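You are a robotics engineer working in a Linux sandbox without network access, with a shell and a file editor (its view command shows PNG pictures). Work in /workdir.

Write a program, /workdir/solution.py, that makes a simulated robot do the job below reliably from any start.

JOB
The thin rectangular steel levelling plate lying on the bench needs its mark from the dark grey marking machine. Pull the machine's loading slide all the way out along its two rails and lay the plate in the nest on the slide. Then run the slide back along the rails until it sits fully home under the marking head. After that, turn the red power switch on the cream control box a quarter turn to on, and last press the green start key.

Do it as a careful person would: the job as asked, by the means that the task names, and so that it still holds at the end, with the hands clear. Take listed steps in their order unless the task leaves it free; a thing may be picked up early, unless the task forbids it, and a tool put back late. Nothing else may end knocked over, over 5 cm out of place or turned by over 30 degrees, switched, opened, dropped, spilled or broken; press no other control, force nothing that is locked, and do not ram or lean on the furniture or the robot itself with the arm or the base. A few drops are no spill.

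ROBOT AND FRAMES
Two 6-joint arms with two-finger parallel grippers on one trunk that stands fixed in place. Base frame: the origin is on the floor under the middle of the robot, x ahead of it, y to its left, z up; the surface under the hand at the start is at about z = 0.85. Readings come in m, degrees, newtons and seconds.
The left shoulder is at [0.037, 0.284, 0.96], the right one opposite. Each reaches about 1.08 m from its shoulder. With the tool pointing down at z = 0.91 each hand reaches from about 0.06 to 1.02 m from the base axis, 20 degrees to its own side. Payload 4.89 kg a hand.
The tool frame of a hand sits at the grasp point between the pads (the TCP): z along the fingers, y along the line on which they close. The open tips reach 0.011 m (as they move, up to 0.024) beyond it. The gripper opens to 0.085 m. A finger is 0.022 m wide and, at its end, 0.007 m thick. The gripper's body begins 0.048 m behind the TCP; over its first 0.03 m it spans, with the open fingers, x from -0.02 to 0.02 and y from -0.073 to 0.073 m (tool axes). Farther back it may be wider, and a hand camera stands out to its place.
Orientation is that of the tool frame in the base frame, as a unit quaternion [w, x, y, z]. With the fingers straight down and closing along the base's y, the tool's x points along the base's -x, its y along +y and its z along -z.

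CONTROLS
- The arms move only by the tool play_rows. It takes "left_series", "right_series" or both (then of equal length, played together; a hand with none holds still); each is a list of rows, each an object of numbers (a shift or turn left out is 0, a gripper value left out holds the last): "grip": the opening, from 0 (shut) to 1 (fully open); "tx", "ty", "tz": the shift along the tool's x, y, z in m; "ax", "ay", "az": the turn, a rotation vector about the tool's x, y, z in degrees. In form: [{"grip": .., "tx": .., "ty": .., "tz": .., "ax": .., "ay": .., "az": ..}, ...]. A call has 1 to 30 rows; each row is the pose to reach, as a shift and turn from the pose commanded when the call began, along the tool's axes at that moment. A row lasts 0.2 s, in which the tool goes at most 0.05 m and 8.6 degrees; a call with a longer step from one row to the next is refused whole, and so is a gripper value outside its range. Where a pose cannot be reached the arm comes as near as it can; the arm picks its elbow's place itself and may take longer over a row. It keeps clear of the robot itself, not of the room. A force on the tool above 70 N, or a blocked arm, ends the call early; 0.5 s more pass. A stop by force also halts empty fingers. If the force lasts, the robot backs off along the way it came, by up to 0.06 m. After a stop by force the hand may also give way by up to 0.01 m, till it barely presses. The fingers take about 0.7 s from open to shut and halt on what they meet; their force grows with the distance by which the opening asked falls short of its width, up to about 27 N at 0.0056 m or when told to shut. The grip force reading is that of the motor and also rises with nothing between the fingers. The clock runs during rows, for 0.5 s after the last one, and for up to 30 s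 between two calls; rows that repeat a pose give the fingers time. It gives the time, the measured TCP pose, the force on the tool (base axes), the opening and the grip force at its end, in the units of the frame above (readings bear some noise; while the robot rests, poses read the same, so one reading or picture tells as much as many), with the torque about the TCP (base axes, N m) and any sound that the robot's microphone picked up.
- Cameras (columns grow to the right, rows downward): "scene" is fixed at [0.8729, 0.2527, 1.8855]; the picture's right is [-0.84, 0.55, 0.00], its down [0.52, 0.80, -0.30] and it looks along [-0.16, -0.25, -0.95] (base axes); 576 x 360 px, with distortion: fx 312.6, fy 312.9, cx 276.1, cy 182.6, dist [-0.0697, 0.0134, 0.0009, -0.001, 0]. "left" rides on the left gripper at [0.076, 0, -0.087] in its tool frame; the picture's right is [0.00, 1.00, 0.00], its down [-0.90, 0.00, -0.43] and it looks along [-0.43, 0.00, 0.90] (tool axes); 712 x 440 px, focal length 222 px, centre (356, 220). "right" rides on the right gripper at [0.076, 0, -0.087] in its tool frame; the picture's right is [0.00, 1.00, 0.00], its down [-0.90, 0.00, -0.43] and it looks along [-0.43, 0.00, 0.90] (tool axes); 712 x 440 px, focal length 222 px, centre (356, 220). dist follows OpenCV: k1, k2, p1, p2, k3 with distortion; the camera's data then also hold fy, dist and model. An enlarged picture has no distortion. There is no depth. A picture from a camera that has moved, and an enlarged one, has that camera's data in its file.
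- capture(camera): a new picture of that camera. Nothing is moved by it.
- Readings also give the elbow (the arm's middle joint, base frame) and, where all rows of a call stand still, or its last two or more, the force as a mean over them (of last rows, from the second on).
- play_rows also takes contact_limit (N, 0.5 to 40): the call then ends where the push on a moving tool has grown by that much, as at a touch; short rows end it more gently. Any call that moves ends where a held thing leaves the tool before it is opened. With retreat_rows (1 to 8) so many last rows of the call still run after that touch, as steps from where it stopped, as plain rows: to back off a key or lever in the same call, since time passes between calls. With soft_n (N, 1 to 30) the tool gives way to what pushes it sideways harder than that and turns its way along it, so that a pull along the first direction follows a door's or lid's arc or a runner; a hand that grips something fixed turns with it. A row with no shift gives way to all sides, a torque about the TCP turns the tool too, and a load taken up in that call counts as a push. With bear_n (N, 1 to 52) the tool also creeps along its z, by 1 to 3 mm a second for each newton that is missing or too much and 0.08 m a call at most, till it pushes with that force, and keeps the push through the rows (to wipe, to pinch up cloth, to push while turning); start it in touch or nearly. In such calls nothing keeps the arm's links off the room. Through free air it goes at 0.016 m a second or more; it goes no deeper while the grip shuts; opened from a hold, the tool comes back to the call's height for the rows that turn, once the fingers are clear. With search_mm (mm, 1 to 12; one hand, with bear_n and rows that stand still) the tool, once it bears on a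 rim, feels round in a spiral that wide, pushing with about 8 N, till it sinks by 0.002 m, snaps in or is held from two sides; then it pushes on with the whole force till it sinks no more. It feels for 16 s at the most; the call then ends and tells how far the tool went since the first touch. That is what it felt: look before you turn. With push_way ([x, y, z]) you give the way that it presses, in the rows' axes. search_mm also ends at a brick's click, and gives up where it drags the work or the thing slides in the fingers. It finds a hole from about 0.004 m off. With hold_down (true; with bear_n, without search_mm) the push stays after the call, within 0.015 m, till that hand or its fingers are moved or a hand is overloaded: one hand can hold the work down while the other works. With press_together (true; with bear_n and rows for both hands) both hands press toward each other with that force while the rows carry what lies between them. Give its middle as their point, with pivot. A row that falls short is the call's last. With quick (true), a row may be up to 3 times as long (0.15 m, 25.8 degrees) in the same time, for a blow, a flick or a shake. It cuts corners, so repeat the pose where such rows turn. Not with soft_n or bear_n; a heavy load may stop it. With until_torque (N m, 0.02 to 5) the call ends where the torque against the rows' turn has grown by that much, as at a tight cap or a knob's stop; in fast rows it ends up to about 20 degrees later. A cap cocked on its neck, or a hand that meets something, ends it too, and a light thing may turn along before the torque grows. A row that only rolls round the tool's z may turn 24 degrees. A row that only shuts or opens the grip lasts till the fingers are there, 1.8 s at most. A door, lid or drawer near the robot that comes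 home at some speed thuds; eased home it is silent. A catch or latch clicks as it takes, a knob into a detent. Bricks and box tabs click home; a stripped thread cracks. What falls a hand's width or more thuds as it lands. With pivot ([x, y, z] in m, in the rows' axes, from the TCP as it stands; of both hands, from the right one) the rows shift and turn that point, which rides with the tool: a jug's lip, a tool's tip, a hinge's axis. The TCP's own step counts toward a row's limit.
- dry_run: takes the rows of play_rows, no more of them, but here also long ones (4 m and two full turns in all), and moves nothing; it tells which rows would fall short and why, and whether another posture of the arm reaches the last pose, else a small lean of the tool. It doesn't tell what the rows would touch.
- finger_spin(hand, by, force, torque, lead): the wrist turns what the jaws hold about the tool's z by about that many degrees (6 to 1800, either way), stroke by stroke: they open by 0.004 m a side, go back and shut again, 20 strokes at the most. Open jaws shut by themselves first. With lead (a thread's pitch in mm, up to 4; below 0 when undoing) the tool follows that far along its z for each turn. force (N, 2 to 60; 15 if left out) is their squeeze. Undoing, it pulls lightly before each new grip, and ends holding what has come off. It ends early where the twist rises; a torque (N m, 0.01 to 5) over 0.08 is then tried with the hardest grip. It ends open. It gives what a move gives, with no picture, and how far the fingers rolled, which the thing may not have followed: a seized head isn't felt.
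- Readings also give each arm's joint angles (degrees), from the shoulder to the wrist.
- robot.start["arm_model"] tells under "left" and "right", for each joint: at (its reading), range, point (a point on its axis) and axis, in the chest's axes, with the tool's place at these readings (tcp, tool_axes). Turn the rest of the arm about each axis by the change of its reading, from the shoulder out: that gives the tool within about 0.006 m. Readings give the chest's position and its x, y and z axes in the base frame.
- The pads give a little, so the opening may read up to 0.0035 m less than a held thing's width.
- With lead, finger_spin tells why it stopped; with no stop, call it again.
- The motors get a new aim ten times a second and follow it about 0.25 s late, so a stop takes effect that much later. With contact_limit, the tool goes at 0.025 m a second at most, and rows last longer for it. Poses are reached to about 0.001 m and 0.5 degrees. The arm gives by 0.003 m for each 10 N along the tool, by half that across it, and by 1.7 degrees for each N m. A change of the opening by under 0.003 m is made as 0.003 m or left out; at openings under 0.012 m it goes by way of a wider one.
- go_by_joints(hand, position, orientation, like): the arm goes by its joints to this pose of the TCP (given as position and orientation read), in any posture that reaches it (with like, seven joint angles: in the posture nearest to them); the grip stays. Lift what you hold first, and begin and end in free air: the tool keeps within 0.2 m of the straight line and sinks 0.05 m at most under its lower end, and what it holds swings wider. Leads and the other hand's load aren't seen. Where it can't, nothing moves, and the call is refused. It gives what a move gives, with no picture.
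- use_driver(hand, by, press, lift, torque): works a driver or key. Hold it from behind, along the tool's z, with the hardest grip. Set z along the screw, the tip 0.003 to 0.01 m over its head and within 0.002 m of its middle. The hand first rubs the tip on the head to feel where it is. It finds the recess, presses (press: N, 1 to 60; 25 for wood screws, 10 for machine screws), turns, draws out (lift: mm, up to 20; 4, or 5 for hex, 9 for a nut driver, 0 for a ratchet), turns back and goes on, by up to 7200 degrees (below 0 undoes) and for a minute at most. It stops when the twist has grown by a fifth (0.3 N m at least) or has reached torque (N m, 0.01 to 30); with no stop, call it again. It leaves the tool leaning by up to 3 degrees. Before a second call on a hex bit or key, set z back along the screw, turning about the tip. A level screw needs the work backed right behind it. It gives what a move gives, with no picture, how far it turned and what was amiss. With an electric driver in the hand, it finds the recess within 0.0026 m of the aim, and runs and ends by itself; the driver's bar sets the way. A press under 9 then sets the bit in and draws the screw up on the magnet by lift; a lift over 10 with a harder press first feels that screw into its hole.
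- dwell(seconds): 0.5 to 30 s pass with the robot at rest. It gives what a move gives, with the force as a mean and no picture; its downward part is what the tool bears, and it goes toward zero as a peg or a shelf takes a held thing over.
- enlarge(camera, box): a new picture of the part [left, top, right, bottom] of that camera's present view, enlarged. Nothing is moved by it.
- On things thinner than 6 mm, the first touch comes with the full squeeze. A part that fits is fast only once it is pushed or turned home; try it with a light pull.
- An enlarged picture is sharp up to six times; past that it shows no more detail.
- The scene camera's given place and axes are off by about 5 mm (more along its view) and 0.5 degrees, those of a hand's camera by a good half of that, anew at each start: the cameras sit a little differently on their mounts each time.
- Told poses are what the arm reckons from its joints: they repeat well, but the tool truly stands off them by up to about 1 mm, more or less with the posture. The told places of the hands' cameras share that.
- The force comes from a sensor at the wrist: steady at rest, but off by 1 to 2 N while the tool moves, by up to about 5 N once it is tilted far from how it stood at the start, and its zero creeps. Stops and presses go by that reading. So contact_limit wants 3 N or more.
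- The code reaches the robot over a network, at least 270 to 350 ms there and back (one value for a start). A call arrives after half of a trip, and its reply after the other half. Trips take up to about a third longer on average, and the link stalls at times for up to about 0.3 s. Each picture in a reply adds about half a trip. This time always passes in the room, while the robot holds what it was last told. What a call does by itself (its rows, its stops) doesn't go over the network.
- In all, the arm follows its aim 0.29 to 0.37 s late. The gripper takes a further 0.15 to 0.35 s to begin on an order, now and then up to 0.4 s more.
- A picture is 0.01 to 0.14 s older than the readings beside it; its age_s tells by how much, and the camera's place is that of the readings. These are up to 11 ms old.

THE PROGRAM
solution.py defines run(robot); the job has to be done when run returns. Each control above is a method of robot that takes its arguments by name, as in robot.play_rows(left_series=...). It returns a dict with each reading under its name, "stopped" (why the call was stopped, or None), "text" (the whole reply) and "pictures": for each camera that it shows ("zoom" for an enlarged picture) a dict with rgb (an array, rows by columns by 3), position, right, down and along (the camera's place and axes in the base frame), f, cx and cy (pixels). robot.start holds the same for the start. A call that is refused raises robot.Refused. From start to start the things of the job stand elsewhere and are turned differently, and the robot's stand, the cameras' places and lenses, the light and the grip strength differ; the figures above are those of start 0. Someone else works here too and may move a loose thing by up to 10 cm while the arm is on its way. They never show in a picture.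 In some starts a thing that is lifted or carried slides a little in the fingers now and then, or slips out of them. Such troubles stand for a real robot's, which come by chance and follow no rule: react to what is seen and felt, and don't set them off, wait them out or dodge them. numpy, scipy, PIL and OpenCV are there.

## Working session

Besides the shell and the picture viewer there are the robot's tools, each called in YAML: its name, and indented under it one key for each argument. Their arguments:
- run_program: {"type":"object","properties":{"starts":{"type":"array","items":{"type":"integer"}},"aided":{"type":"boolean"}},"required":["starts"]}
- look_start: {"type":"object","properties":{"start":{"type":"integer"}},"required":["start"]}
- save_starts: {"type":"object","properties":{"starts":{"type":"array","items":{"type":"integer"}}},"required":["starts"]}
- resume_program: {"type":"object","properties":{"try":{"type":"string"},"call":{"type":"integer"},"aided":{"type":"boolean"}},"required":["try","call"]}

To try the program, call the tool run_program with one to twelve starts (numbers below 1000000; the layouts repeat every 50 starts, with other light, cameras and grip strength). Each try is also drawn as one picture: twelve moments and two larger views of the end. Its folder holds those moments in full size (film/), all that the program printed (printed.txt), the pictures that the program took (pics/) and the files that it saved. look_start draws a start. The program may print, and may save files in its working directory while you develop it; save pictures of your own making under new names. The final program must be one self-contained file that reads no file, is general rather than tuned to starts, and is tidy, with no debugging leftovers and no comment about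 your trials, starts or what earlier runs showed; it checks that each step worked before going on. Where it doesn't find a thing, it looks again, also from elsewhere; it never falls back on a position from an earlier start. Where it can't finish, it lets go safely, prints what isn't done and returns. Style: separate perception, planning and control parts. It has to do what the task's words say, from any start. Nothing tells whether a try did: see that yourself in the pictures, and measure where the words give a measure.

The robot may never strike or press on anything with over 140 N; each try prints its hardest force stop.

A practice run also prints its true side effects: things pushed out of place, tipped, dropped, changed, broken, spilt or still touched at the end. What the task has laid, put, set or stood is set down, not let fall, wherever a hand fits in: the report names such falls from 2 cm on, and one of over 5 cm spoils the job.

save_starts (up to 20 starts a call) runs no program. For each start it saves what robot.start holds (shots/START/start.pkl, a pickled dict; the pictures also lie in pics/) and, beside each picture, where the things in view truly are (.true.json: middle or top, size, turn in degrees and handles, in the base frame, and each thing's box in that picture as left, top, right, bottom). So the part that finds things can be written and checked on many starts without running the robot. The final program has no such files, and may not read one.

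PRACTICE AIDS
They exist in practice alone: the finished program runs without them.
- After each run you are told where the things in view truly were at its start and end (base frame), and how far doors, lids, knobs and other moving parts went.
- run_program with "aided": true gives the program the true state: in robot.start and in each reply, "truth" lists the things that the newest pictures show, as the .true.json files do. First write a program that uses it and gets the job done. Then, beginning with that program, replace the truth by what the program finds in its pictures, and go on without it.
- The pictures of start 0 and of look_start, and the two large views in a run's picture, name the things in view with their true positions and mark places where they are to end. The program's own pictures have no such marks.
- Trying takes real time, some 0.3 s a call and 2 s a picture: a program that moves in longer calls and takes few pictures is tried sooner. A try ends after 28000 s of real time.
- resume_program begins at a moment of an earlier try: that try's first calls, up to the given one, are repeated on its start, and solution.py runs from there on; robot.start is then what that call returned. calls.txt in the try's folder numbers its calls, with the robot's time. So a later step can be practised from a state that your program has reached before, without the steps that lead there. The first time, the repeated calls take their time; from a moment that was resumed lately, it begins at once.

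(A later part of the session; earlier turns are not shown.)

run_program:
  starts: [17]
  aided: true

```text
start 17: the program ran to its end; ended at 182 s after 88 calls; force stops 0; side effects: none; picture: runs/010_start17/film.png
truly, at the start (base frame, m): dot-peen marker loading slide middle [0.871, -0.065, 0.894], slid to 0.0 (shut 0.0, open 0.17); one hundred by fifty millimetre levelling plate middle [0.571, 0.087, 0.851], turned 146.0 degrees; dot-peen marker marking nest top [0.877, -0.071, 0.9], turned -135.0 degrees; dot-peen marker power switch middle [0.684, -0.146, 0.916], turned to 0.0 degrees (shut 0.0, open 90.0); dot-peen marker start key middle [0.589, -0.25, 0.92], slid to -0.0 (shut 0.0, open 0.005); dot-peen marker text dial middle [0.634, -0.196, 0.916], turned to -0.0 degrees (shut 0.0, open 90.0); dot-peen marker stylus middle [0.877, -0.071, 1.046], slid to 0.0 (shut 0.0, open 0.047); mushroomed electrode middle [0.909, 0.371, 0.88], turned -135.0 degrees
truly, at the end (base frame, m): dot-peen marker loading slide middle [0.871, -0.065, 0.894], slid to 0.0 (shut 0.0, open 0.17); one hundred by fifty millimetre levelling plate middle [0.875, -0.07, 0.903], turned -135.0 degrees; dot-peen marker marking nest top [0.877, -0.071, 0.9], turned -135.0 degrees; dot-peen marker power switch middle [0.684, -0.146, 0.916], turned to 90.0 degrees (shut 0.0, open 90.0); dot-peen marker start key middle [0.589, -0.25, 0.92], slid to -0.0 (shut 0.0, open 0.005); dot-peen marker text dial middle [0.634, -0.196, 0.916], turned to -0.0 degrees (shut 0.0, open 90.0)
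truly, parts that move: dot-peen marker loading slide slides from 0 (shut) to 170 (open) mm: 0 at the start, 0 to 170 on the way, 0 at the end; dot-peen marker power switch turns from 0 (shut) to 90 (open) degrees: 0 at the start, 0 to 90 on the way, 90 at the end; dot-peen marker start key slides from 0 (shut) to 5 (open) mm: -0 at the start, -0 to 4.4 on the way, -0 at the end; dot-peen marker text dial turns from 0 (shut) to 90 (open) degrees: -0 at the start, -0 to -0 on the way, -0 at the end; dot-peen marker stylus slides from 0 (shut) to 47 (open) mm: 0 at the start, 0 to 45.6 on the way, 0.3 at the end; caps drawer slides from 0 (shut) to 464 (open) mm: 0 at the start, 0 to 0 on the way, 0 at the end; bushes drawer slides from 0 (shut) to 464 (open) mm: 0 at the start, 0 to 0 on the way, 0 at the end
: click'] 
  [73] 152.2 l 1r  [108.5 197.1  72.6][-35.4  29.3 -56.1] w0.0279 F[-0.7, 0.8, 1.0] T[-0.03, 0.13, -0.13]  
  [74] 153.7 l 3r  [147.1 198.   72.7][-36.7  28.2 -57.6] w0.0279 F[-0.2, 0.6, 1.1] T[-0.02, 0.14, -0.13]  
  >read_panel t=153.7
    >assign t=153.7
    assign -> Stroke(op 0.085 [134.1 260.  134.6][  0.  45. 180.])
    [75] 155.0 l 2r  [147.9 197.8 110.9][-36.7  28.3 -57.5] w0.0279 F[-1.0, 0.6, 0.1] T[-0.07, 0.0, -0.14]  
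    [76] 158.2 l 11r  [134.8 260.9 135. ][ 0. 45.  0.] w0.0279 F[-0.8, 1.0, 0.8] T[-0.01, 0.01, -0.05]  
    [77] 160.3 l 1r  [134.7 261.  134.7][-0.1 45.  -0. ] w0.0851 F[-0.4, 1.0, 0.7] T[-0.01, 0.05, -0.06]  
    [78] enlarge left TRUE plate [0.875, -0.07, 0.903] yaw -135.0 tilt 4 slide -0.0
    locate_panel -> [ 69.9 190.3  66.1][-0.1 -0.   0. ] W[ 692.5 -153.8  916.1] h135.0 cpu 0.0
    locate_key -> [ 12.  139.5   5.6] cpu 0.0
    [79] enlarge left TRUE plate [0.875, -0.07, 0.903] yaw -135.0 tilt 4 slide -0.0
    switch_angle -> 44.6731 cpu 0.0
    display_is_lit -> True cpu 0.0
  read_panel -> ([ 69.9 190.3  66.1][-0.1 -0.   0. ] W[ 692.5 -153.8  916.1] h135.0, 44.6731, [ 12.  139.5   5.6], True)
>press_start t=160.3
  >assign t=160.3
  assign -> Stroke(op 0.0 [147.2 329.6  81.1][  -0.1   45.  -180. ] [115.2 329.6  81.1][  -0.1   45.  -180. ] [102.2 329.7  81.1][  -0.1   45.  -180. ])
  [80] 163.3 l 1r  [134.6 260.9 134.7][-0.1 45.  -0. ] w0.0 F[-0.6, 1.0, 0.7] T[-0.01, 0.03, -0.06]  
  [81] 164.9 l 3r  [147.6 330.3  82.4][-0.2 45.2 -0.1] w0.0 F[-0.6, 0.7, 1.4] T[0.07, 0.06, -0.01]  
  [82] 166.5 l 2r  [114.7 330.3  80.7][ 0.3 45.   0.5] w0.0 F[-1.6, 0.7, 0.6] T[0.01, -0.09, 0.03]  
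  [83] 169.6 l 10r {'contact_limit': 10} [101.1 330.7  81. ][-0.2 44.6 -0.2] w0.0 F[-2.9, 2.8, 1.3] T[0.07, 0.05, -0.01] ['heard: click'] stopped in row 10 (left hand): the force on the tool changed by as much as was asked; the commanded pose now l
  [84] 170.7 l 1r  [114.  330.8  81. ][-0.1 45.2  0.2] w0.0 F[-0.8, 0.1, 0.6] T[0.1, -0.04, 0.05]  
  [85] 172.1 l 2r  [147.8 329.9  82.1][ 0.  45.2  0.1] w0.0 F[-1.1, 0.5, 0.6] T[0.06, -0.04, 0.02]  
>withdraw t=172.1
  [86] 175.8 l 13r  [318.   20.6 247.7][21.9 22.5 -2.5] w0.0 F[-0.2, 0.7, 0.0] T[-0.11, 0.0, -0.04]  
  [87] 179.4 l 13r  [638.9   5.4 370.1][44.8  0.2 -0.3] w0.0 F[0.6, 0.0, 0.0] T[-0.01, 0.07, 0.0]  
  [88] 181.5 l 1r  [638.7   5.4 370.1][44.8  0.1 -0.3] w0.0847 F[0.6, 0.3, -0.4] T[-0.06, 0.08, 0.0]  
The plate is loaded, the power is on and the start key has been pressed.
```

```bash
cd /workdir; ls; ls runs | tail -5; wc -l src/*.py dev/footer.py; cat runs/010_start17/printed.txt | head -150
```

```text
dev
pics
runs
shots
solution.py
src
start0
006_start17
007_start9
008_start17
009_start17
010_start17
  142 src/a_head.py
  356 src/b_perception.py
  380 src/c_planning.py
  513 src/d_control.py
   71 dev/footer.py
 1462 total
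>survey t=0
  [1] 1.6 l 4r  [ 567.4  219.5 1219.6][-179.9    0.1    0.1] w0.0851 F[0.2, -0.3, -0.5] T[0.03, 0.02, -0.04]  
  [2] 3.9 l 7r  [ 420.2  380.3 1220.7][-179.9    0.2    0.2] w0.0851 F[0.4, -0.5, 0.5] T[0.04, 0.06, -0.02]  
  [3] 5.7 r 4r  [ 503.5 -244.6 1220.1][180.   0.  -0.] w0.0851 F[0.0, 0.0, -0.1] T[0.01, 0.01, -0.02]  
  [4] 7.7 r 5r  [ 420.3 -380.  1219.8][180.    0.1  -0.2] w0.0851 F[-0.3, 0.1, -0.2] T[0.0, -0.02, -0.01]  
  >nest_from_afar t=7.7
    [5] capture scene TRUE plate [0.571, 0.087, 0.851] yaw 146.0 tilt 0 slide 0.0
    [6] enlarge scene TRUE plate [0.571, 0.087, 0.851] yaw 146.0 tilt 0 slide 0.0
    locate_nest -> [883.  -59.5 901.4][135.2   0.   -0. ] W[883.  -59.5 901.4] h135.2 cpu 0.1
      nest support [0.96, 0.28, 0.31, 0.21, 0.31]
  nest_from_afar -> ([883.  -59.5 901.4][135.2   0.   -0. ] W[883.  -59.5 901.4] h135.2, view)
  locate_posts -> () cpu 0.0
    support [[1.0, 1.0, 1.0, 1.0, 1.0], [0.08, 1.0, 1.0, 0.36, 0.15]]
  locate_plate -> [328.  106.    4.5][11.2  0.  -0. ] W[575.6  96.5 854.5] h146.3 cpu 0.2
  >look_at_nest t=7.7
    >assign t=7.7
      >calibrate t=7.7
        [7] 14.3 l 16r  [301.8 121.1 127. ][-0.3 -0.3  0.2] w0.0851 F[-0.1, 0.3, -0.1] T[-0.05, 0.0, -0.02]  
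        [8] enlarge left TRUE plate [0.571, 0.087, 0.851] yaw 146.0 tilt 0 slide 0.0
        calib [-0.89, -0.1, 2.44, -0.01, -0.05, -0.06]
    assign -> Stroke(op 0.085 [115.7   0.  187.9][  0.  40. 180.])
    [9] 17.6 l 9r  [115.4   0.  188.9][-0.2 39.7 -0.4] w0.0851 F[-1.1, 0.6, 0.4] T[-0.02, -0.06, 0.02]  
    [10] enlarge left TRUE plate [0.571, 0.087, 0.851] yaw 146.0 tilt 0 slide 0.0
    locate_nest -> [-1.3 10.8 51.2][-0.  0.  0.] W[876.3 -68.1 901.2] h135.2 cpu 0.1
      nest support [0.58, 0.55, 0.4, 0.36, 0.17]
  look_at_nest -> ([-1.3 10.8 51.2][-0.  0.  0.] W[876.3 -68.1 901.2] h135.2, view)
>load_plate t=17.6
  >find_plate t=17.6
    >assign t=17.6
    assign -> Stroke(op 0.085 [328. 106. 183.][-15.2   0.  180. ])
    [11] 21.0 l 10r  [327.9 107.2 182.8][-15.    0.2   0. ] w0.0851 F[0.4, -0.2, 0.1] T[0.02, 0.05, 0.0]  
    [12] capture left TRUE plate [0.571, 0.087, 0.851] yaw 146.0 tilt 0 slide 0.0
    locate_posts -> () cpu 0.0
      support [[1.0, 1.0, 1.0, 1.0, 1.0], [1.0, 0.04, 0.2, 0.52, 0.05]]
    locate_plate -> [326.3 104.2   4.4][10.9  0.   0. ] W[571.4  88.1 854.4] h146.0 cpu 0.3
  find_plate -> [326.3 104.2   3. ][10.9  0.   0. ] W[571.4  88.1 853. ] h146.0
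  >pull_slide_out t=21.0
    >move_slide t=21.0
      >assign t=21.0
      assign -> Stroke(op 0.024 [108.1   0.  104.7][-90.  -0. 152.] [84.6  0.  60.6][-90.  -0. 152.] [254.6   0.   60.6][-90.  -0. 152.] [278.1   0.  104.7][-90.  -0. 152.])
      [13] 23.7 l 1r  [327.6 107.  182.8][-15.    0.2   0. ] w0.0236 F[0.1, -0.2, 0.1] T[0.02, 0.01, 0.0]  
      [14] 28.0 l 17r  [109.2   1.1 104.6][-90.1  -0.  -28. ] w0.0236 F[-0.4, 0.1, 0.7] T[0.04, 0.01, -0.01]  
      [15] 29.3 l 2r  [95.   1.  79.8][-90.  -0. -28.] w0.0236 F[-0.9, 0.2, 0.8] T[0.05, -0.06, 0.04]  
      [16] 32.4 l 11r {'contact_limit': 10} [85.2  1.3 60.4][-90.    0.  -28.1] w0.0236 F[0.1, 0.4, 0.9] T[0.02, 0.11, -0.03]  
      [17] 34.0 l 1r  [84.4  1.3 61.7][-89.9  -0.  -28.2] w0.0116 F[2.7, -2.1, 2.9] T[0.12, -0.02, -0.01]  
      >run_to_stop t=34.0
        [18] 37.7 l 14r  [245.3   1.   61.7][-90.   -0.3 -28.3] w0.0116 F[1.7, -1.3, 3.4] T[0.04, -0.09, -0.08]  
        [19] 40.1 l 9r {'contact_limit': 10} [252.9   0.9  61.7][-90.1  -0.  -28. ] w0.0116 F[2.3, -1.4, 1.4] T[0.04, -0.15, -0.04]  stopped in row 8 (left hand): the force on the tool changed by as much as was asked; the commanded pose now li
        [20] 41.9 l 6r {'contact_limit': 20} [253.    0.8  61.7][-90.1   0.1 -27.9] w0.0116 F[1.7, -1.4, 0.5] T[0.03, -0.09, -0.07]  stopped in row 5 (left hand): the force on the tool changed by as much as was asked; the commanded pose now li
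        [21] 44.1 l 8r {'contact_limit': 30} [253.1   0.9  61.8][-90.2   0.1 -28.3] w0.0116 F[4.8, -2.0, 0.4] T[0.07, -0.16, 0.01]  stopped in row 7 (left hand): the force on the tool changed by as much as was asked; the commanded pose now li
        [22] 46.6 l 9r {'contact_limit': 40} [253.2   0.9  61.8][-90.2   0.1 -28.7] w0.0116 F[6.4, -2.4, 0.4] T[-0.08, 0.01, 0.02]  stopped in row 8 (left hand): the force on the tool changed by as much as was asked; the commanded pose now li
      run_to_stop -> True
      [23] 49.0 l 1r  [253.2   0.9  61.8][-90.1   0.1 -28.6] w0.0239 F[0.3, 0.1, 0.4] T[0.05, 0.06, -0.04]  
      [24] 50.5 l 3r  [277.5   1.7 106.1][-90.2   0.4 -27.6] w0.0239 F[-0.4, 0.4, 0.0] T[-0.02, -0.04, -0.01]  
    move_slide -> True
    >check_slide t=50.5
      >look_at_nest t=50.5
        >assign t=50.5
        assign -> Stroke(op 0.085 [168.8   0.  130. ][-90.   0. 180.])
        [25] 52.6 l 6r  [169.2   1.1 129.4][-89.6  -0.1  -0. ] w0.0239 F[-0.2, 0.2, -0.9] T[-0.05, 0.0, 0.01]  
        [26] 54.7 l 1r  [168.8   0.8 129.1][-89.6  -0.2   0.3] w0.0851 F[0.2, -0.1, -0.1] T[0.0, 0.02, -0.01]  
        [27] enlarge left TRUE plate [0.571, 0.087, 0.851] yaw 146.0 tilt 0 slide 0.17
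        locate_nest -> [167.1  -0.7  51.1][-0.  0. -0.] W[758.3  50.2 901.1] h135.1 cpu 0.1
          nest support [1.0, 0.39, 0.21, 0.26, 0.28]
      look_at_nest -> ([167.1  -0.7  51.1][-0.  0. -0.] W[758.3  50.2 901.1] h135.1, view)
    check_slide -> ([167.1  -0.7  51.1][-0.  0. -0.] W[758.3  50.2 901.1] h135.1, view)
  >find_plate t=54.7
    >assign t=54.7
    assign -> Stroke(op 0.085 [326.3 104.2 183. ][-105.2    0.  -180. ])
    [28] 57.7 l 7r  [327.9 104.9 183. ][-105.    -0.1   -0.4] w0.0851 F[0.0, 0.0, 0.0] T[0.0, 0.01, -0.01]  
    [29] capture left TRUE plate [0.571, 0.087, 0.851] yaw 146.0 tilt 0 slide 0.17
    locate_posts -> () cpu 0.0
      support [[1.0, 1.0, 1.0, 1.0, 1.0], [0.1, 1.0, 1.0, 0.52, 0.2]]
    locate_plate -> [324.6 103.7   4.3][10.8 -0.   0. ] W[572.9  87.2 854.3] h146.0 cpu 0.2
  find_plate -> [324.6 103.7   3. ][10.8  0.   0. ] W[572.9  87.2 853. ] h146.0
  >assign t=57.7
  assign -> Stroke(op 0.07 [324.6 103.7  71.1][ 10.8   0.  180. ] [324.6 103.7  21.1][ 10.8   0.  180. ])
  >pick_plate t=57.7
    [30] 60.0 l 1r  [327.6 104.7 183. ][-105.6   -0.1   -0.3] w0.0705 F[0.4, 0.1, 0.3] T[-0.01, 0.07, -0.02]  
    [31] 65.7 l 24r  [326.3 105.4  70.8][11.1 -0.2  0.1] w0.0705 F[0.4, 0.2, 0.3] T[-0.02, 0.07, -0.01]  
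    [32] enlarge left TRUE plate [0.571, 0.087, 0.851] yaw 146.0 tilt 0 slide 0.17
      support [[1.0, 1.0, 1.0, 1.0, 1.0], [1.0, 1.0, 1.0, 1.0, 1.0]]
    locate_plate -> [326.1 104.6   3.6][10.9 -0.1 -0. ] W[571.2  87.7 853.6] h146.0 cpu 0.2
    [33] 67.7 l 2r  [326.  105.2  40.6][11.  -0.2  0.1] w0.0705 F[0.3, -0.2, 0.7] T[0.0, 0.02, 0.01]  
    [34] 68.9 l 1r  [325.3 105.4  27.9][10.7  0.3 -0.1] w0.0705 F[-0.2, -0.1, -0.1] T[-0.01, -0.04, 0.02]  
    [35] 71.4 l 7r {'contact_limit': 4} [325.8 105.1  16.6][11.1 -0.1 -0.2] w0.0705 F[-0.2, 0.1, 1.5] T[-0.03, 0.01, 0.01]  stopped in row 7 (left hand): the force on the tool changed by as much as was asked; the commanded pose now li
    [36] 73.0 l 3r  [326.5 106.2  21.7][10.7 -0.1 -0.2] w0.0705 F[0.2, 0.1, -0.2] T[-0.05, 0.04, 0.0]  
    [37] 75.5 l 1r  [326.4 106.2  21.7][10.7  0.1 -0.1] w0.05 F[0.0, 0.1, -0.5] T[-0.01, -0.01, -0.01]  
  pick_plate -> [ 669.4  569.6 -831.9][-135.2    0.  -180. ] W[ 0.   0.  18.1] h-0.0
  >carry_plate t=75.5
    [38] 76.6 l 1r  [326.3 105.5  36. ][10.7  0.  -0. ] w0.05 F[0.1, -0.4, -1.0] T[0.04, 0.02, -0.02]  
    [39] 80.5 l 15r  [246.8 124.   36.8][50.1  0.  -0. ] w0.05 F[0.1, 0.3, -0.5] T[-0.06, 0.02, -0.01]  
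    [40] 84.4 l 15r  [166.8 139.9  37. ][90.2 -0.1 -0.1] w0.05 F[0.1, -0.3, -2.0] T[0.01, 0.02, 0.02]  
    [41] 86.0 l 3r  [167.3 140.8  85.6][90.2 -0.1 -0.1] w0.05 F[0.2, -0.1, -1.7] T[-0.01, 0.04, -0.02]  
    [42] 88.5 l 8r  [168.5   0.7  86. ][89.7 -0.2  0.4] w0.05 F[0.1, -0.2, -1.4] T[-0.02, 0.0, -0.02]  
  carry_plate -> True
  >lay_plate t=88.5
    [43] enlarge left TRUE plate [0.756, 0.05, 0.916] yaw -135.0 tilt 1 slide 0.17
    locate_nest -> [167.3   0.3  50.9][-0.  0.  0.] W[757.4  49.6 900.9] h135.2 cpu 0.0
      nest support [0.48]
      support [[0.96, 0.82, 1.0, 1.0, 0.95], [0.96, 0.82, 1.0, 1.0, 0.95]]
    locate_held_plate -> [167.8   0.4  67.5][89.8 -0.9  0.4] W[757.   49.9 917.5] h-135.0 cpu 0.3
    [44] 90.7 l 2r  [169.9   1.5  79.2][90.2  1.1 -0. ] w0.05 F[0.4, 0.1, -1.0] T[-0.04, 0.08, 0.0]  
    [45] 92.3 l 5r {'contact_limit': 4} [169.8   1.5  75.2][90.3  1.   0. ] w0.05 F[0.4, 0.3, 0.6] T[-0.07, 0.06, 0.03]  stopped in row 4 (left hand): the force on the tool changed by as much as was asked; the commanded pose now li
    [46] 93.9 l 1r  [169.8   1.5  75.2][90.3  1.   0. ] w0.0564 F[-0.1, 0.2, 0.5] T[-0.06, 0.0, 0.02]  
    [47] 95.5 l 3r  [169.7   0.7 125.3][90.3  1.   0. ] w0.0564 F[0.2, 0.0, -0.9] T[-0.02, 0.01, -0.02]  
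  >inspect_nest t=95.5
    >check_slide t=95.5
      >look_at_nest t=95.5
        >assign t=95.5
        assign -> Stroke(op 0.085 [167.1   0.  130. ][ 90.   0. 180.])
        [48] 96.6 l 1r  [167.3   0.2 129.9][89.8 -0.  -0.3] w0.0564 F[0.0, 0.4, 0.0] T[-0.08, 0.01, 0.0]  
        [49] 98.1 l 1r  [167.1   0.3 129.9][89.8 -0.  -0.3] w0.0851 F[-0.2, 0.3, -0.3] T[-0.07, -0.02, -0.01]  
        [50] enlarge left TRUE plate [0.755, 0.051, 0.903] yaw -135.0 tilt 4 slide 0.17
        locate_nest -> [167.3   0.8  50.9][-0. -0.  0.] W[757.1  49.2 900.9] h135.2 cpu 0.1
          nest support [0.94, 0.34, 0.25, 0.94, 0.28]
      look_at_nest -> ([167.3   0.8  50.9][-0. -0.  0.] W[757.1  49.2 900.9] h135.2, view)
    check_slide -> ([167.3   0.8  50.9][-0. -0.  0.] W[757.1  49.2 900.9] h135.2, view)
      support [[0.94, 0.82, 0.92, 1.0, 0.75], [0.9, 0.92, 1.0, 0.92, 0.3]]
    locate_plate -> [169.5   1.6  57. ][90.3 -0.5  0.9] W[755.   50.3 907. ] h-134.5 cpu 0.2
  inspect_nest -> ([169.5   1.6  57. ][90.3 -0.5  0.9] W[755.   50.3 907. ] h-134.5, [167.3   0.8  50.9][-0. -0.  0.] W[757.1  49.2 900.9] h135.2)
  offset_from_seat -> (0.0002, 0.0007, 0.0000, 0.2933) cpu 0.0
>push_slide_home t=98.1
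  >move_slide t=98.1
    >assign t=98.1
    assign -> Stroke(op 0.024 [275.4  -0.  104.7][  90.    0. -152.] [251.9   0.   60.6][  90.    0. -152.] [84.6  0.  60.6][  90.    0. -152.] [108.1   0.  104.7][  90.    0. -152.])
    [51] 100.8 l 1r  [167.1   0.3 129.9][89.8 -0.  -0.3] w0.0239 F[-0.3, 0.4, -0.2] T[-0.09, -0.03, -0.01]  
    [52] 103.1 l 6r  [276.   -0.5 104.7][90.   0.1 28.1] w0.0239 F[-0.4, 0.3, 0.7] T[0.0, 0.01, -0.01]  
    [53] 104.5 l 2r  [262.6  -0.2  79.3][89.9  0.1 28.2] w0.0239 F[-0.7, 0.7, 0.5] T[-0.06, -0.04, -0.01]  
    [54] 107.5 l 11r {'contact_limit': 10} [252.2  -0.5  60.4][89.9 -0.4 28. ] w0.0239 F[-0.4, 0.7, 0.6] T[-0.04, 0.03, -0.02]  
    [55] 109.1 l 1r  [251.9  -0.7  60.6][89.9 -0.3 27.6] w0.0116 F[0.6, 0.0, 1.1] T[0.13, -0.13, 0.05]  
    >run_to_stop t=109.1
      [56] 113.6 l 14r  [94.8 -0.2 60.4][90.  -0.  28.1] w0.0116 F[-3.2, -0.5, -0.8] T[0.13, 0.11, -0.23]  
      [57] 116.4 l 9r {'contact_limit': 10} [82.1 -0.1 60.3][89.9 -0.1 27.8] w0.0116 F[-4.8, -0.6, 0.7] T[0.09, 0.08, -0.02] ['heard: click'] stopped in row 9 (left hand): the force on the tool changed by as much as was asked; the commanded pose now li
    run_to_stop -> True
    [58] 119.6 l 1r  [82.4 -0.4 59.8][89.9  0.2 28.4] w0.0239 F[-1.2, 0.8, 1.7] T[-0.02, -0.02, 0.0]  
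    [59] 121.1 l 3r  [106.3  -1.3 105.4][89.9  0.2 28.4] w0.0239 F[-0.3, 0.1, 0.1] T[-0.01, -0.02, 0.0]  
  move_slide -> True
  >check_slide t=121.1
    >look_at_nest t=121.1
      >assign t=121.1
      assign -> Stroke(op 0.085 [113.2   0.  187.9][  0.  40. 180.])
      [60] 125.9 l 19r  [112.3  -0.  187.5][ 0.3 39.8  0. ] w0.0239 F[-0.9, 0.8, 0.7] T[0.0, -0.01, -0.03]  
      [61] 127.8 l 1r  [112.3  -0.  187.4][ 0.4 39.8  0. ] w0.0851 F[-0.8, 0.8, 0.7] T[0.0, 0.0, -0.03]  
      [62] enlarge left TRUE plate [0.875, -0.07, 0.903] yaw -135.0 tilt 4 slide -0.0
      locate_nest -> [ 0.4 -0.1 51.3][0. 0. 0.] W[876.  -67.7 901.3] h135.2 cpu 0.1
        nest support [0.56, 0.39, 0.36, 0.35, 0.34]
    look_at_nest -> ([ 0.4 -0.1 51.3][0. 0. 0.] W[876.  -67.7 901.3] h135.2, view)
  check_slide -> ([ 0.4 -0.1 51.3][0. 0. 0.] W[876.  -67.7 901.3] h135.2, view)
>switch_on t=127.8
```

```bash
cd /workdir; cat src/a_head.py src/b_perception.py
```

```text
"""Load the levelling plate into the dot-peen marker and start the marking.

The job: pull the slide out, lay the plate in its nest, run the slide home, turn the power
switch on, press the start key.

The file has four parts: the shapes of the things, perception, planning and control.
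Lengths are in metres and angles in degrees. A pose is a 4 x 4 matrix, in the base frame
unless something else is said.
"""
from collections import namedtuple
from itertools import pairwise, product

import cv2
import numpy as np
from scipy.ndimage import map_coordinates
from scipy.spatial.transform import Rotation

X, Y, Z = np.eye(3)


class Failure(Exception):
    """A step could not be done."""


def unit(vector):
    vector = np.asarray(vector, float)
    return vector / np.linalg.norm(vector, axis=-1, keepdims=True)


def make_pose(position=(0, 0, 0), rotation=np.eye(3)):
    pose = np.eye(4)
    pose[:3, :3], pose[:3, 3] = rotation, position
    return pose


def shift(x=0.0, y=0.0, z=0.0):
    return make_pose((x, y, z))


def turn(axis, angle):
    return make_pose(rotation=Rotation.from_rotvec(unit(axis) * angle, degrees=True).as_matrix())


def from_twist(twist):
    """The pose that a shift and a rotation vector (six numbers) describe."""
    return make_pose(twist[:3], Rotation.from_rotvec(twist[3:], degrees=True).as_matrix())


def twist_between(start, end):
    """Shift and rotation vector from one pose to another, in the axes of the first."""
    step = np.linalg.inv(start) @ end
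    return np.r_[step[:3, 3], Rotation.from_matrix(step[:3, :3]).as_rotvec(degrees=True)]


def transform(pose, points):
    return np.asarray(points, float) @ pose[:3, :3].T + pose[:3, 3]


def place_of(pose):
    return pose[:3, 3]


def heading_of(pose):
    return np.degrees(np.arctan2(pose[1, 0], pose[0, 0]))


def levelled(pose, height):
    """The pose laid flat at a height, with its place and heading kept."""
    return shift(*place_of(pose)[:2], height) @ turn(Z, heading_of(pose))


def distance(pose, other):
    return np.linalg.norm(place_of(pose) - place_of(other))


# ======================================================================================
# Shapes of the things
# ======================================================================================
# The machine frame has its origin on the bench top under the marking head; x runs along
# the rails away from the head, y towards the control box and z up.

BENCH_HEIGHT = 0.85
BENCH_FRONT, BENCH_END = 0.417, 0.42

PLATE_LENGTH, PLATE_WIDTH, PLATE_THICKNESS = 0.100, 0.050, 0.003
HOLE_OFFSET, HOLE_RADIUS = 0.025, 0.0088

SLIDE_TRAVEL = 0.170
NEST_HEIGHT = 0.050
FENCE_HEIGHT = 0.003
FENCES = ((0.024, 0.0317, -0.0342, 0.0342), (-0.0317, -0.024, -0.0342, 0.0342),
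          (-0.0192, 0.0192, 0.054, 0.0616), (-0.0192, 0.0192, -0.0616, -0.054))
HANDLE = np.array([0.079, 0.0, 0.050])
RAIL_END, RAIL_INNER, RAIL_OUTER, RAIL_HEIGHT = 0.190, 0.047, 0.056, 0.037

# The panel frame is parallel to the machine frame and lies where the switch's axis meets
# the front of the control box. Seen from the front, switch angles count clockwise from up.
PANEL_IN_MACHINE = shift(0.0705, 0.190, 0.066)
PANEL_FRONT = make_pose(rotation=np.column_stack([Y, Z, X]))
LABEL_SIDE = 0.070
WING_FOOT, WING_TOP = 0.010, 0.0265
SWITCH_OFF, SWITCH_ON = -45.0, 45.0
KEY_FACE = np.array([0.012, 0.140, 0.004])
KEY_RADIUS, KEY_TRAVEL = 0.012, 0.005
DISPLAY = (0.035, 0.105, 0.059, 0.077)

# Room to keep out of, as boxes (x from, x to, y from, y to, z from, z to).
FIXTURES = {
    "bench": (-0.3, BENCH_FRONT, -2.0, BENCH_END, -BENCH_HEIGHT, 0.0),
    "wall": (-1.0, -0.29, -2.0, 2.0, -BENCH_HEIGHT, 2.0),
    "base": (-0.2, 0.115, -0.11, 0.11, -0.1, 0.022),
    "left rail": (-0.065, RAIL_END + 0.003, -RAIL_OUTER, -RAIL_INNER, 0.006, RAIL_HEIGHT),
    "right rail": (-0.065, RAIL_END + 0.003, RAIL_INNER, RAIL_OUTER, 0.006, RAIL_HEIGHT),
    "column": (-0.2, -0.05, -0.045, 0.045, 0.0, 0.18),
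    "head": (-0.2, 0.05, -0.06, 0.06, 0.17, 0.33),
    "stylus": (-0.008, 0.008, -0.008, 0.008, 0.095, 0.18),
    "control box": (-0.08, 0.072, 0.145, 0.375, -0.1, 0.17),
    "switch": (0.07, 0.096, 0.176, 0.204, 0.052, 0.080),
    "dial": (0.07, 0.096, 0.246, 0.274, 0.052, 0.080),
    "key": (0.07, 0.084, 0.315, 0.345, 0.055, 0.085),
    "feet of the other machines": (-0.3, 0.125, -2.0, -0.372, -0.1, 0.03),
    "fronts of the other machines": (-0.3, 0.105, -2.0, -0.54, 0.0, 0.2),
    "other machines": (-0.3, 0.07, -2.0, -0.36, 0.0, 0.55),
    "stock for the other machines": (0.0, BENCH_FRONT, -2.0, -0.66, 0.0, 0.08),
}
SLIDE_PARTS = {
    "table": (-0.039, 0.041, -0.069, 0.069, 0.036, NEST_HEIGHT + FENCE_HEIGHT),
    "lip": (0.041, 0.050, -0.046, 0.046, 0.028, 0.063),
    "handle": (0.050, 0.086, -0.041, 0.041, 0.043, 0.057),
}
POST_RADIUS, POST_HEIGHT = 0.011, 0.060  # the copper electrodes that stand about

FULL_OPENING = 0.085
FINGER_HALF_WIDTH = 0.011


def tip_reach(opening):
    """How far the finger tips reach beyond the TCP; they swing forward as they close."""
    crank = 0.037 - (FULL_OPENING - opening) / 2
    return np.sqrt(0.0575 ** 2 - crank ** 2) - 0.033


# ======================================================================================
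# Perception
# ======================================================================================

class View:
    """One picture with its camera. `correction` undoes the error of the camera's mount."""

    def __init__(self, picture, correction=np.eye(4)):
        axes = np.column_stack([picture[name] for name in ("right", "down", "along")])
        self.told = make_pose(picture["position"], Rotation.from_matrix(axes).as_matrix())
        self.pose = self.told @ correction
        self.focal = np.array([picture["f"], picture.get("fy") or picture["f"]])
        self.centre = np.array([picture["cx"], picture["cy"]]) - 0.5
        self.lens = np.zeros(5) if picture.get("dist") is None else np.array(picture["dist"])
        self.rgb = cv2.GaussianBlur(np.asarray(picture["rgb"], np.float32), (0, 0), 0.7)
        self.grey = self.rgb.mean(axis=2)
        self.size = np.array(self.grey.shape[::-1])

    def project(self, points, pose=None):
        """Pixels (column, row) of points, seen from the camera's pose or from another."""
        local = transform(np.linalg.inv(self.pose if pose is None else pose), points)
        depth = np.maximum(local[..., 2], 1e-4)
        x, y = (np.clip(local[..., i] / depth, -3, 3) for i in (0, 1))
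        k1, k2, p1, p2, k3 = self.lens
        r2 = np.minimum(x * x + y * y, 2.0)
        radial = 1 + r2 * (k1 + r2 * (k2 + r2 * k3))
        bent = np.stack([x * radial + 2 * p1 * x * y + p2 * (r2 + 2 * x * x),
                         y * radial + 2 * p2 * x * y + p1 * (r2 + 2 * y * y)], axis=-1)
        return bent * self.focal + self.centre

    def contains(self, pixels):
        return np.all((pixels >= 1) & (pixels <= self.size - 2), axis=-1)

    def box_around(self, points, pose=None):
        """The part of the picture to enlarge so that it shows the points."""
        pixels = self.project(points, pose)
        low, high = pixels.min(axis=0), pixels.max(axis=0)
        extent = self.size * np.clip(np.max((high - low) / self.size), 1 / 6, 1)
        corner = np.clip((low + high - extent) / 2, 0, self.size - extent)
        return [int(value) for value in np.r_[corner, corner + extent]]

    def flatten(self, image, plane, us, vs):
        """Resample an image on a grid in the xy plane of a pose; NaN outside the picture."""
        grid = np.stack(np.broadcast_arrays(us[None, :], vs[:, None], 0.0), axis=-1)
        pixels = self.project(transform(plane, grid)).astype(np.float32)
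        patch = cv2.remap(image.astype(np.float32), pixels, None, cv2.INTER_LINEAR)
        patch[~self.contains(pixels)] = np.nan
        return patch

    def tint(self, colour):
        """How much of a colour each pixel has, in grey levels."""
        red, green, blue = np.moveaxis(self.rgb, 2, 0)
        return {"yellow": np.minimum(red, green) - blue,
                "green": green - np.maximum(red, blue),
                "red": red - np.maximum(green, blue)}[colour]


# An edge is a row of points with a direction along it and one towards its brighter side.
Edge = namedtuple("Edge", "points along bright")
Match = namedtuple("Match", "pose support")


def line(start, end, bright, spacing=0.003):
    start, end = np.array(start, float), np.array(end, float)
    count = max(3, int(np.linalg.norm(end - start) / spacing))
    points = start + np.linspace(0.08, 0.92, count)[:, None] * (end - start)
    return Edge(points, np.tile(unit(end - start), (count, 1)), np.tile(bright, (count, 1)))


def rectangle(x0, x1, y0, y1, z, bright_inside, spacing=0.003):
    sign = 1 if bright_inside else -1
    return [line((x0, y0, z), (x1, y0, z), sign * Y, spacing),
            line((x0, y1, z), (x1, y1, z), -sign * Y, spacing),
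            line((x0, y0, z), (x0, y1, z), sign * X, spacing),
            line((x1, y0, z), (x1, y1, z), -sign * X, spacing)]


def circle(centre, radius, count=20):
    angles = np.linspace(0, 2 * np.pi, count, endpoint=False)
    outward = np.column_stack([np.cos(angles), np.sin(angles), 0 * angles])
    return Edge(centre + radius * outward, np.cross(Z, outward), outward)


def moved(edges, pose):
    axes = pose[:3, :3].T
    return [Edge(transform(pose, edge.points), edge.along @ axes, edge.bright @ axes)
            for edge in edges]


def search_flat(view, edges, origin, half_size, headings, cell, signed, faint):
    """Try an outline at every place and heading in a level window.

    Gives the best score at each place, the heading it was reached at, and the places
    themselves in the frame of `origin`.
    """
    pad = int(max(np.linalg.norm(e.points[:, :2], axis=1).max() for e in edges) / cell) + 2
    counts = [int(half / cell) for half in half_size]
    us, vs = (np.arange(-n - pad, n + pad + 1) * cell for n in counts)
    columns, rows = (2 * n + 1 for n in counts)
    pixel = np.linalg.norm(place_of(view.pose) - place_of(origin)) / view.focal[0]
    image = cv2.GaussianBlur(np.log(view.grey + 15), (0, 0), max(0.3, 0.5 * cell / pixel))
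    slopes = {}
    for height in {edge.points[0, 2] for edge in edges}:
        dv, du = np.gradient(view.flatten(image, origin @ shift(z=height), us, vs))
        slopes[height] = np.nan_to_num(np.array([du, dv]) / (np.hypot(du, dv) + faint))

    best = np.full((rows, columns), -np.inf, np.float32)
    best_heading = np.zeros_like(best)
    for heading in headings:
        total = np.zeros_like(best)
        for edge, turned in zip(edges, moved(edges, turn(Z, heading))):
            du, dv = slopes[edge.points[0, 2]]
            nx, ny = (float(value) for value in turned.bright[0, :2])
            across = du * nx + dv * ny
            response = (across if signed else np.abs(across)) - 0.5 * np.abs(du * ny - dv * nx)
            along = np.zeros_like(best)
            for i, j in np.rint(turned.points[:, :2] / cell).astype(int) + pad:
                along += response[j:j + rows, i:i + columns]
            total += np.sqrt(np.maximum(along / len(edge.points), 0))
        better = total > best
        best[better], best_heading[better] = total[better], heading
    return best / len(edges), best_heading, us[pad:-pad], vs[pad:-pad]


def candidates(view, edges, origin, half_size, headings, cell, signed=True, faint=0.025):
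    """The likeliest level poses of an outline, best first."""
    score, heading, us, vs = search_flat(view, edges, origin, half_size, headings, cell, signed, faint)
    gap = 4
    found = []
    for _ in range(5):
        row, column = np.unravel_index(np.argmax(score), score.shape)
        if score[row, column] <= 0:
            break
        found.append(origin @ shift(us[column], vs[row]) @ turn(Z, heading[row, column]))
        score[max(0, row - gap):row + gap + 1, max(0, column - gap):column + gap + 1] = 0
    return found


def nearest_edges(view, image, pixels, normals, reach, signed):
    """Offset along each normal to the clearest edge within reach, and its contrast."""
    offsets = np.arange(-np.ceil(reach) - 2, np.ceil(reach) + 2.1, 0.5)
    sideways = normals[:, ::-1] * [1, -1]
    probes = (pixels[:, None, None] + offsets[None, :, None, None] * normals[:, None, None]
              + np.arange(-2, 3)[None, None, :, None] * sideways[:, None, None])
    profile = map_coordinates(image, [probes[..., 1], probes[..., 0]], order=1, mode="nearest")
    profile = profile.mean(axis=2)
    step = profile[:, 4:] - profile[:, :-4]
    step, offsets = (step if signed else np.abs(step)), offsets[2:-2]
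    left, middle, right = step[:, :-2], step[:, 1:-1], step[:, 2:]
    peaks = np.where((middle >= left) & (middle > right), np.maximum(middle, 0), 0)
    nearness = np.exp(-0.7 * (offsets[1:-1] / reach) ** 2)
    pick = np.arange(len(pixels)), np.argmax(np.sqrt(peaks) * nearness, axis=1)
    bend = np.maximum(2 * middle[pick] - left[pick] - right[pick], 1e-6)
    refinement = np.clip(0.25 * (right[pick] - left[pick]) / bend, -0.25, 0.25)
    return offsets[1:-1][pick[1]] + refinement, peaks[pick] * view.contains(pixels)


def fit_outline(view, edges, start, freedom, reach, image=None, signed=True, faint=3.0):
    """Move an outline from `start` until it lies on edges of the picture.

    `freedom` is the uncertainty of the start: three shifts and three turns in its own axes.
    The support of the match is, for each edge, the share of it that was really seen.
    """
    image = view.grey if image is None else image
    points, along, bright = (np.concatenate(parts) for parts in zip(*edges))
    freedom = np.array(freedom, float)
    amounts = np.zeros(6)

    def pixels_of(local, amounts):
        return view.project(transform(start @ from_twist(amounts * freedom), local))

    for share in (1, 1, 0.6, 0.35, 0.2, 0.1, 0.1):
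        pixels = pixels_of(points, amounts)
        normals = unit(pixels_of(points + 1e-4 * along, amounts) - pixels + 1e-12)
        normals = normals[:, ::-1] * [1, -1]
        scale = np.sum(normals * (pixels_of(points + 1e-4 * bright, amounts) - pixels), axis=1)
        normals *= np.sign(scale)[:, None]
        per_metre = np.median(np.abs(scale)) / 1e-4
        window = np.clip(share * reach * per_metre, 3, 80)
        offsets, contrast = nearest_edges(view, image, pixels, normals, window, signed)
        jacobian = np.column_stack([
            np.sum(normals * (pixels_of(points, amounts + 0.01 * step) - pixels), axis=1) / 0.01
            for step in np.eye(6)])
        change = np.zeros(6)
        for spread in np.array([1, 0.5, 0.25, 0.2]) * window:
            misfit = offsets - jacobian @ change
            weights = 0.3 * contrast / (contrast + 2 * faint) / (1 + (misfit / spread) ** 2) ** 2
            normal_matrix = jacobian.T @ (weights[:, None] * jacobian) + np.eye(6)
            change = np.linalg.solve(normal_matrix, jacobian.T @ (weights * offsets) - amounts)
        amounts += change
    tolerance = max(0.8, 0.0006 * per_metre)
    seen = (np.abs(offsets - jacobian @ change) < tolerance) & (contrast > faint)
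    ends = np.cumsum([len(edge.points) for edge in edges])[:-1]
    support = np.array([part.mean() for part in np.split(seen, ends)])
    return Match(start @ from_twist(amounts * freedom), support)


def calibrate_mount(view, mount):
    """The correction of a hand camera, from its own open fingers against a plain ground."""
    half, tip = FULL_OPENING / 2, tip_reach(FULL_OPENING)
    far = -FINGER_HALF_WIDTH
    edges = []
    for side in (1, -1):
        edges += [line((far, side * half, tip - 0.032), (far, side * half, tip - 0.004), -X, 0.001),
                  line((-0.007, side * half, tip), (0.007, side * half, tip), Z, 0.0007)]
    match = fit_outline(view, moved(edges, np.linalg.inv(mount)), view.told,
                        (0.003, 0.003, 0.004, 0.25, 0.25, 0.25), 0.011, faint=6.0)
    if match.support.min() < 0.6:
        return None
    return np.linalg.inv(match.pose) @ view.told


def fence_edges(view, nest):
    """The outline of the nest's black fences, but for the sides that the plate may cover."""
    eye = transform(np.linalg.inv(nest), place_of(view.pose))
    edges = [edge for fence in FENCES for edge in rectangle(*fence, 0.0, False, 0.002)
             if edge.bright[0] @ edge.points[0] > 0]
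    for edge in edges:
        if edge.bright[0] @ (eye - edge.points[0]) < 0:
            edge.points[:, 2] = FENCE_HEIGHT / 2
    return edges


def nest_candidates(view):
    """Where in a wide view the nest may be, with the rails running out from under it."""
    fences = [rectangle(*fence, 0.001, False, 0.008) for fence in FENCES]
    edges = fences[0][2:] + fences[1][2:] + fences[2][:2] + fences[3][:2]
    height = RAIL_HEIGHT - NEST_HEIGHT
    for side, (across, bright) in product((1, -1), ((RAIL_INNER, Y), (RAIL_OUTER, -Y))):
        edges.append(line((0.055, side * across, height), (0.125, side * across, height),
                          side * bright, 0.008))
    origin = shift(0.8, 0.0, BENCH_HEIGHT + NEST_HEIGHT)
    return candidates(view, edges, origin, (0.5, 0.7), np.arange(0, 360, 4), 0.0025)


def locate_nest(view, guess, half_size, enough=0.55):
    """The pose of the nest in a window around a guess, or None."""
    edges = fence_edges(view, guess)
    rough = candidates(view, edges, guess, half_size, np.arange(-4, 5, 2), 0.001, faint=0.2)
    matches = [fit_outline(view, edges, pose, (0.002, 0.002, 0.003, 0.1, 0.1, 1.5), 0.002, faint=12.0)
               for pose in rough]
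    best = max(matches, key=lambda match: match.support.mean(), default=None)
    return best.pose if best and best.support.mean() > enough else None


def plate_edges(spacing=0.003):
    """The outline of the plate's upper face; the plate's x runs along its length."""
    x, y = PLATE_LENGTH / 2, PLATE_WIDTH / 2
    return rectangle(-x, x, -y, y, 0.0, True, spacing)


def fit_plate(view, guess, freedom, reach):
    """Fit the four sides, then the hole, which may be at either end."""
    sides = fit_outline(view, plate_edges(0.002), guess, freedom, reach, signed=False)
    matches = [fit_outline(view, plate_edges(0.002) + [circle(end * HOLE_OFFSET * X, HOLE_RADIUS)],
                           sides.pose, np.array(freedom) / 3, 0.001, signed=False)
               for end in (1, -1)]
    return max(matches, key=lambda match: match.support[-1])


def best_plate(matches):
    """The pose of the best match, or None if too little of the plate was seen in it."""
    best = max(matches, key=lambda match: match.support.mean(), default=None)
    if best is None or best.support.mean() < 0.66:
        return None
    return best.pose if best.support[-1] > 0.45 or best.support[:4].min() > 0.85 else None


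def locate_plate(view, origin, half_size, cell, tilt=0.2):
    """The plate's upper face in a level window around `origin`, or None."""
    rough = candidates(view, plate_edges(3 * cell), origin, half_size, np.arange(0, 180, 4),
                       cell, signed=False)
    freedom = (0.004, 0.004, 0.0015, tilt, tilt, 3)
    return best_plate(fit_plate(view, pose, freedom, 2.5 * cell) for pose in rough)


def locate_held_plate(view, guess):
    """The plate between the fingers, where it may have slid lengthwise or pitched; or None."""
    freedom = (0.005, 0.001, 0.001, 0.3, 4, 0.7)
    return best_plate(fit_plate(view, guess @ shift(x=slid) @ turn(Y, pitch), freedom, 0.004)
                      for slid, pitch in product((0, 0.007, -0.007), (0, 10, -10)))


def locate_posts(view, machine):
    """Where copper electrodes stand on the free part of the bench (machine frame)."""
    red, green, blue = np.moveaxis(view.rgb, 2, 0)
    copper = (red - green > 0.10 * (red + 20)) & (red - blue > 0.16 * (red + 20)) & (green > 0.35 * red)
    cell = 0.003
    xs, ys = np.arange(0.125, BENCH_FRONT, cell), np.arange(-0.9, BENCH_END, cell)
    layers = [np.nan_to_num(view.flatten(copper, machine @ shift(z=height), xs, ys))
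              for height in np.linspace(0.005, 0.045, 5)]
    score = cv2.GaussianBlur(np.mean(layers, axis=0), (0, 0), 0.006 / cell)
    posts = []
    while score.max() > 0.3 and len(posts) < 8:
        row, column = np.unravel_index(np.argmax(score), score.shape)
        posts.append(np.array([xs[column], ys[row]]))
        score[np.hypot(xs[None, :] - xs[column], ys[:, None] - ys[row]) < 0.045] = 0
    return posts


def locate_panel(view, guess):
    """The pose of the panel, from the yellow label around the switch; or None."""
    half = LABEL_SIDE / 2
    edges = moved(rectangle(-half, half, -half, half, 0.0, True, 0.002), PANEL_FRONT)
    yellow = view.tint("yellow")
    grid = np.arange(-0.06, 0.06, 0.001)
    patch = np.nan_to_num(view.flatten(yellow, guess @ PANEL_FRONT, grid, grid))
    rows, columns = np.nonzero(patch > max(0.4 * patch.max(), 15))
    if len(rows) < 1000:
        return None
    middle = [grid[np.percentile(index, (2, 98)).astype(int)].mean() for index in (columns, rows)]
    match = fit_outline(view, edges, guess @ shift(0, *middle), (0.005, 0.003, 0.003, 0.1, 0.1, 0.3),
                        0.004, image=yellow, faint=8.0)
    return match.pose if match.support.min() > 0.5 else None


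def switch_angle(view, panel):
    """Where the white pointer on the red switch points, or None."""
    cell = 0.0002
    grid = np.arange(-0.013, 0.013, cell)
    plane = panel @ PANEL_FRONT @ shift(z=WING_TOP)
    white = np.nan_to_num(view.flatten(view.rgb.min(axis=2), plane, grid, grid))
    count, labels = cv2.connectedComponents(np.uint8(white > (np.median(white) + white.max()) / 2))
    for label in range(1, count):
        rows, columns = np.nonzero(labels == label)
        points = np.column_stack([grid[columns], grid[rows]])
        if not 8e-6 < len(points) * cell ** 2 < 45e-6:
            continue
        middle = points.mean(axis=0)
        lengthwise = np.linalg.svd(points - middle, full_matrices=False)[2][0]
        outward = lengthwise @ middle
        if 0.004 < abs(outward) < 0.009 and abs(outward) > 0.9 * np.linalg.norm(middle):
            return np.degrees(np.arctan2(*lengthwise * np.sign(outward)))
    return None


def locate_key(view, panel):
    """The middle of the green key's face in the panel frame, or None."""
    cell = 0.0005
    grid = np.arange(-0.025, 0.025, cell)
    plane = panel @ shift(*KEY_FACE) @ PANEL_FRONT @ shift(z=-0.003)
    green = np.nan_to_num(view.flatten(view.tint("green"), plane, grid, grid))
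    rows, columns = np.nonzero(green > max(0.5 * green.max(), 12))
    if not 0.5 < len(rows) * cell ** 2 / (np.pi * KEY_RADIUS ** 2) < 1.8:
        return None
    return KEY_FACE + (0, grid[columns].mean(), grid[rows].mean())


def display_is_lit(view, panel):
    left, right, bottom, top = DISPLAY
    green = view.flatten(view.rgb[..., 1], panel @ PANEL_FRONT,
                         np.arange(left, right, 0.001), np.arange(bottom, top, 0.001))
    dark, light = np.percentile(np.nan_to_num(green), (20, 90))
    return light - dark > 70
```

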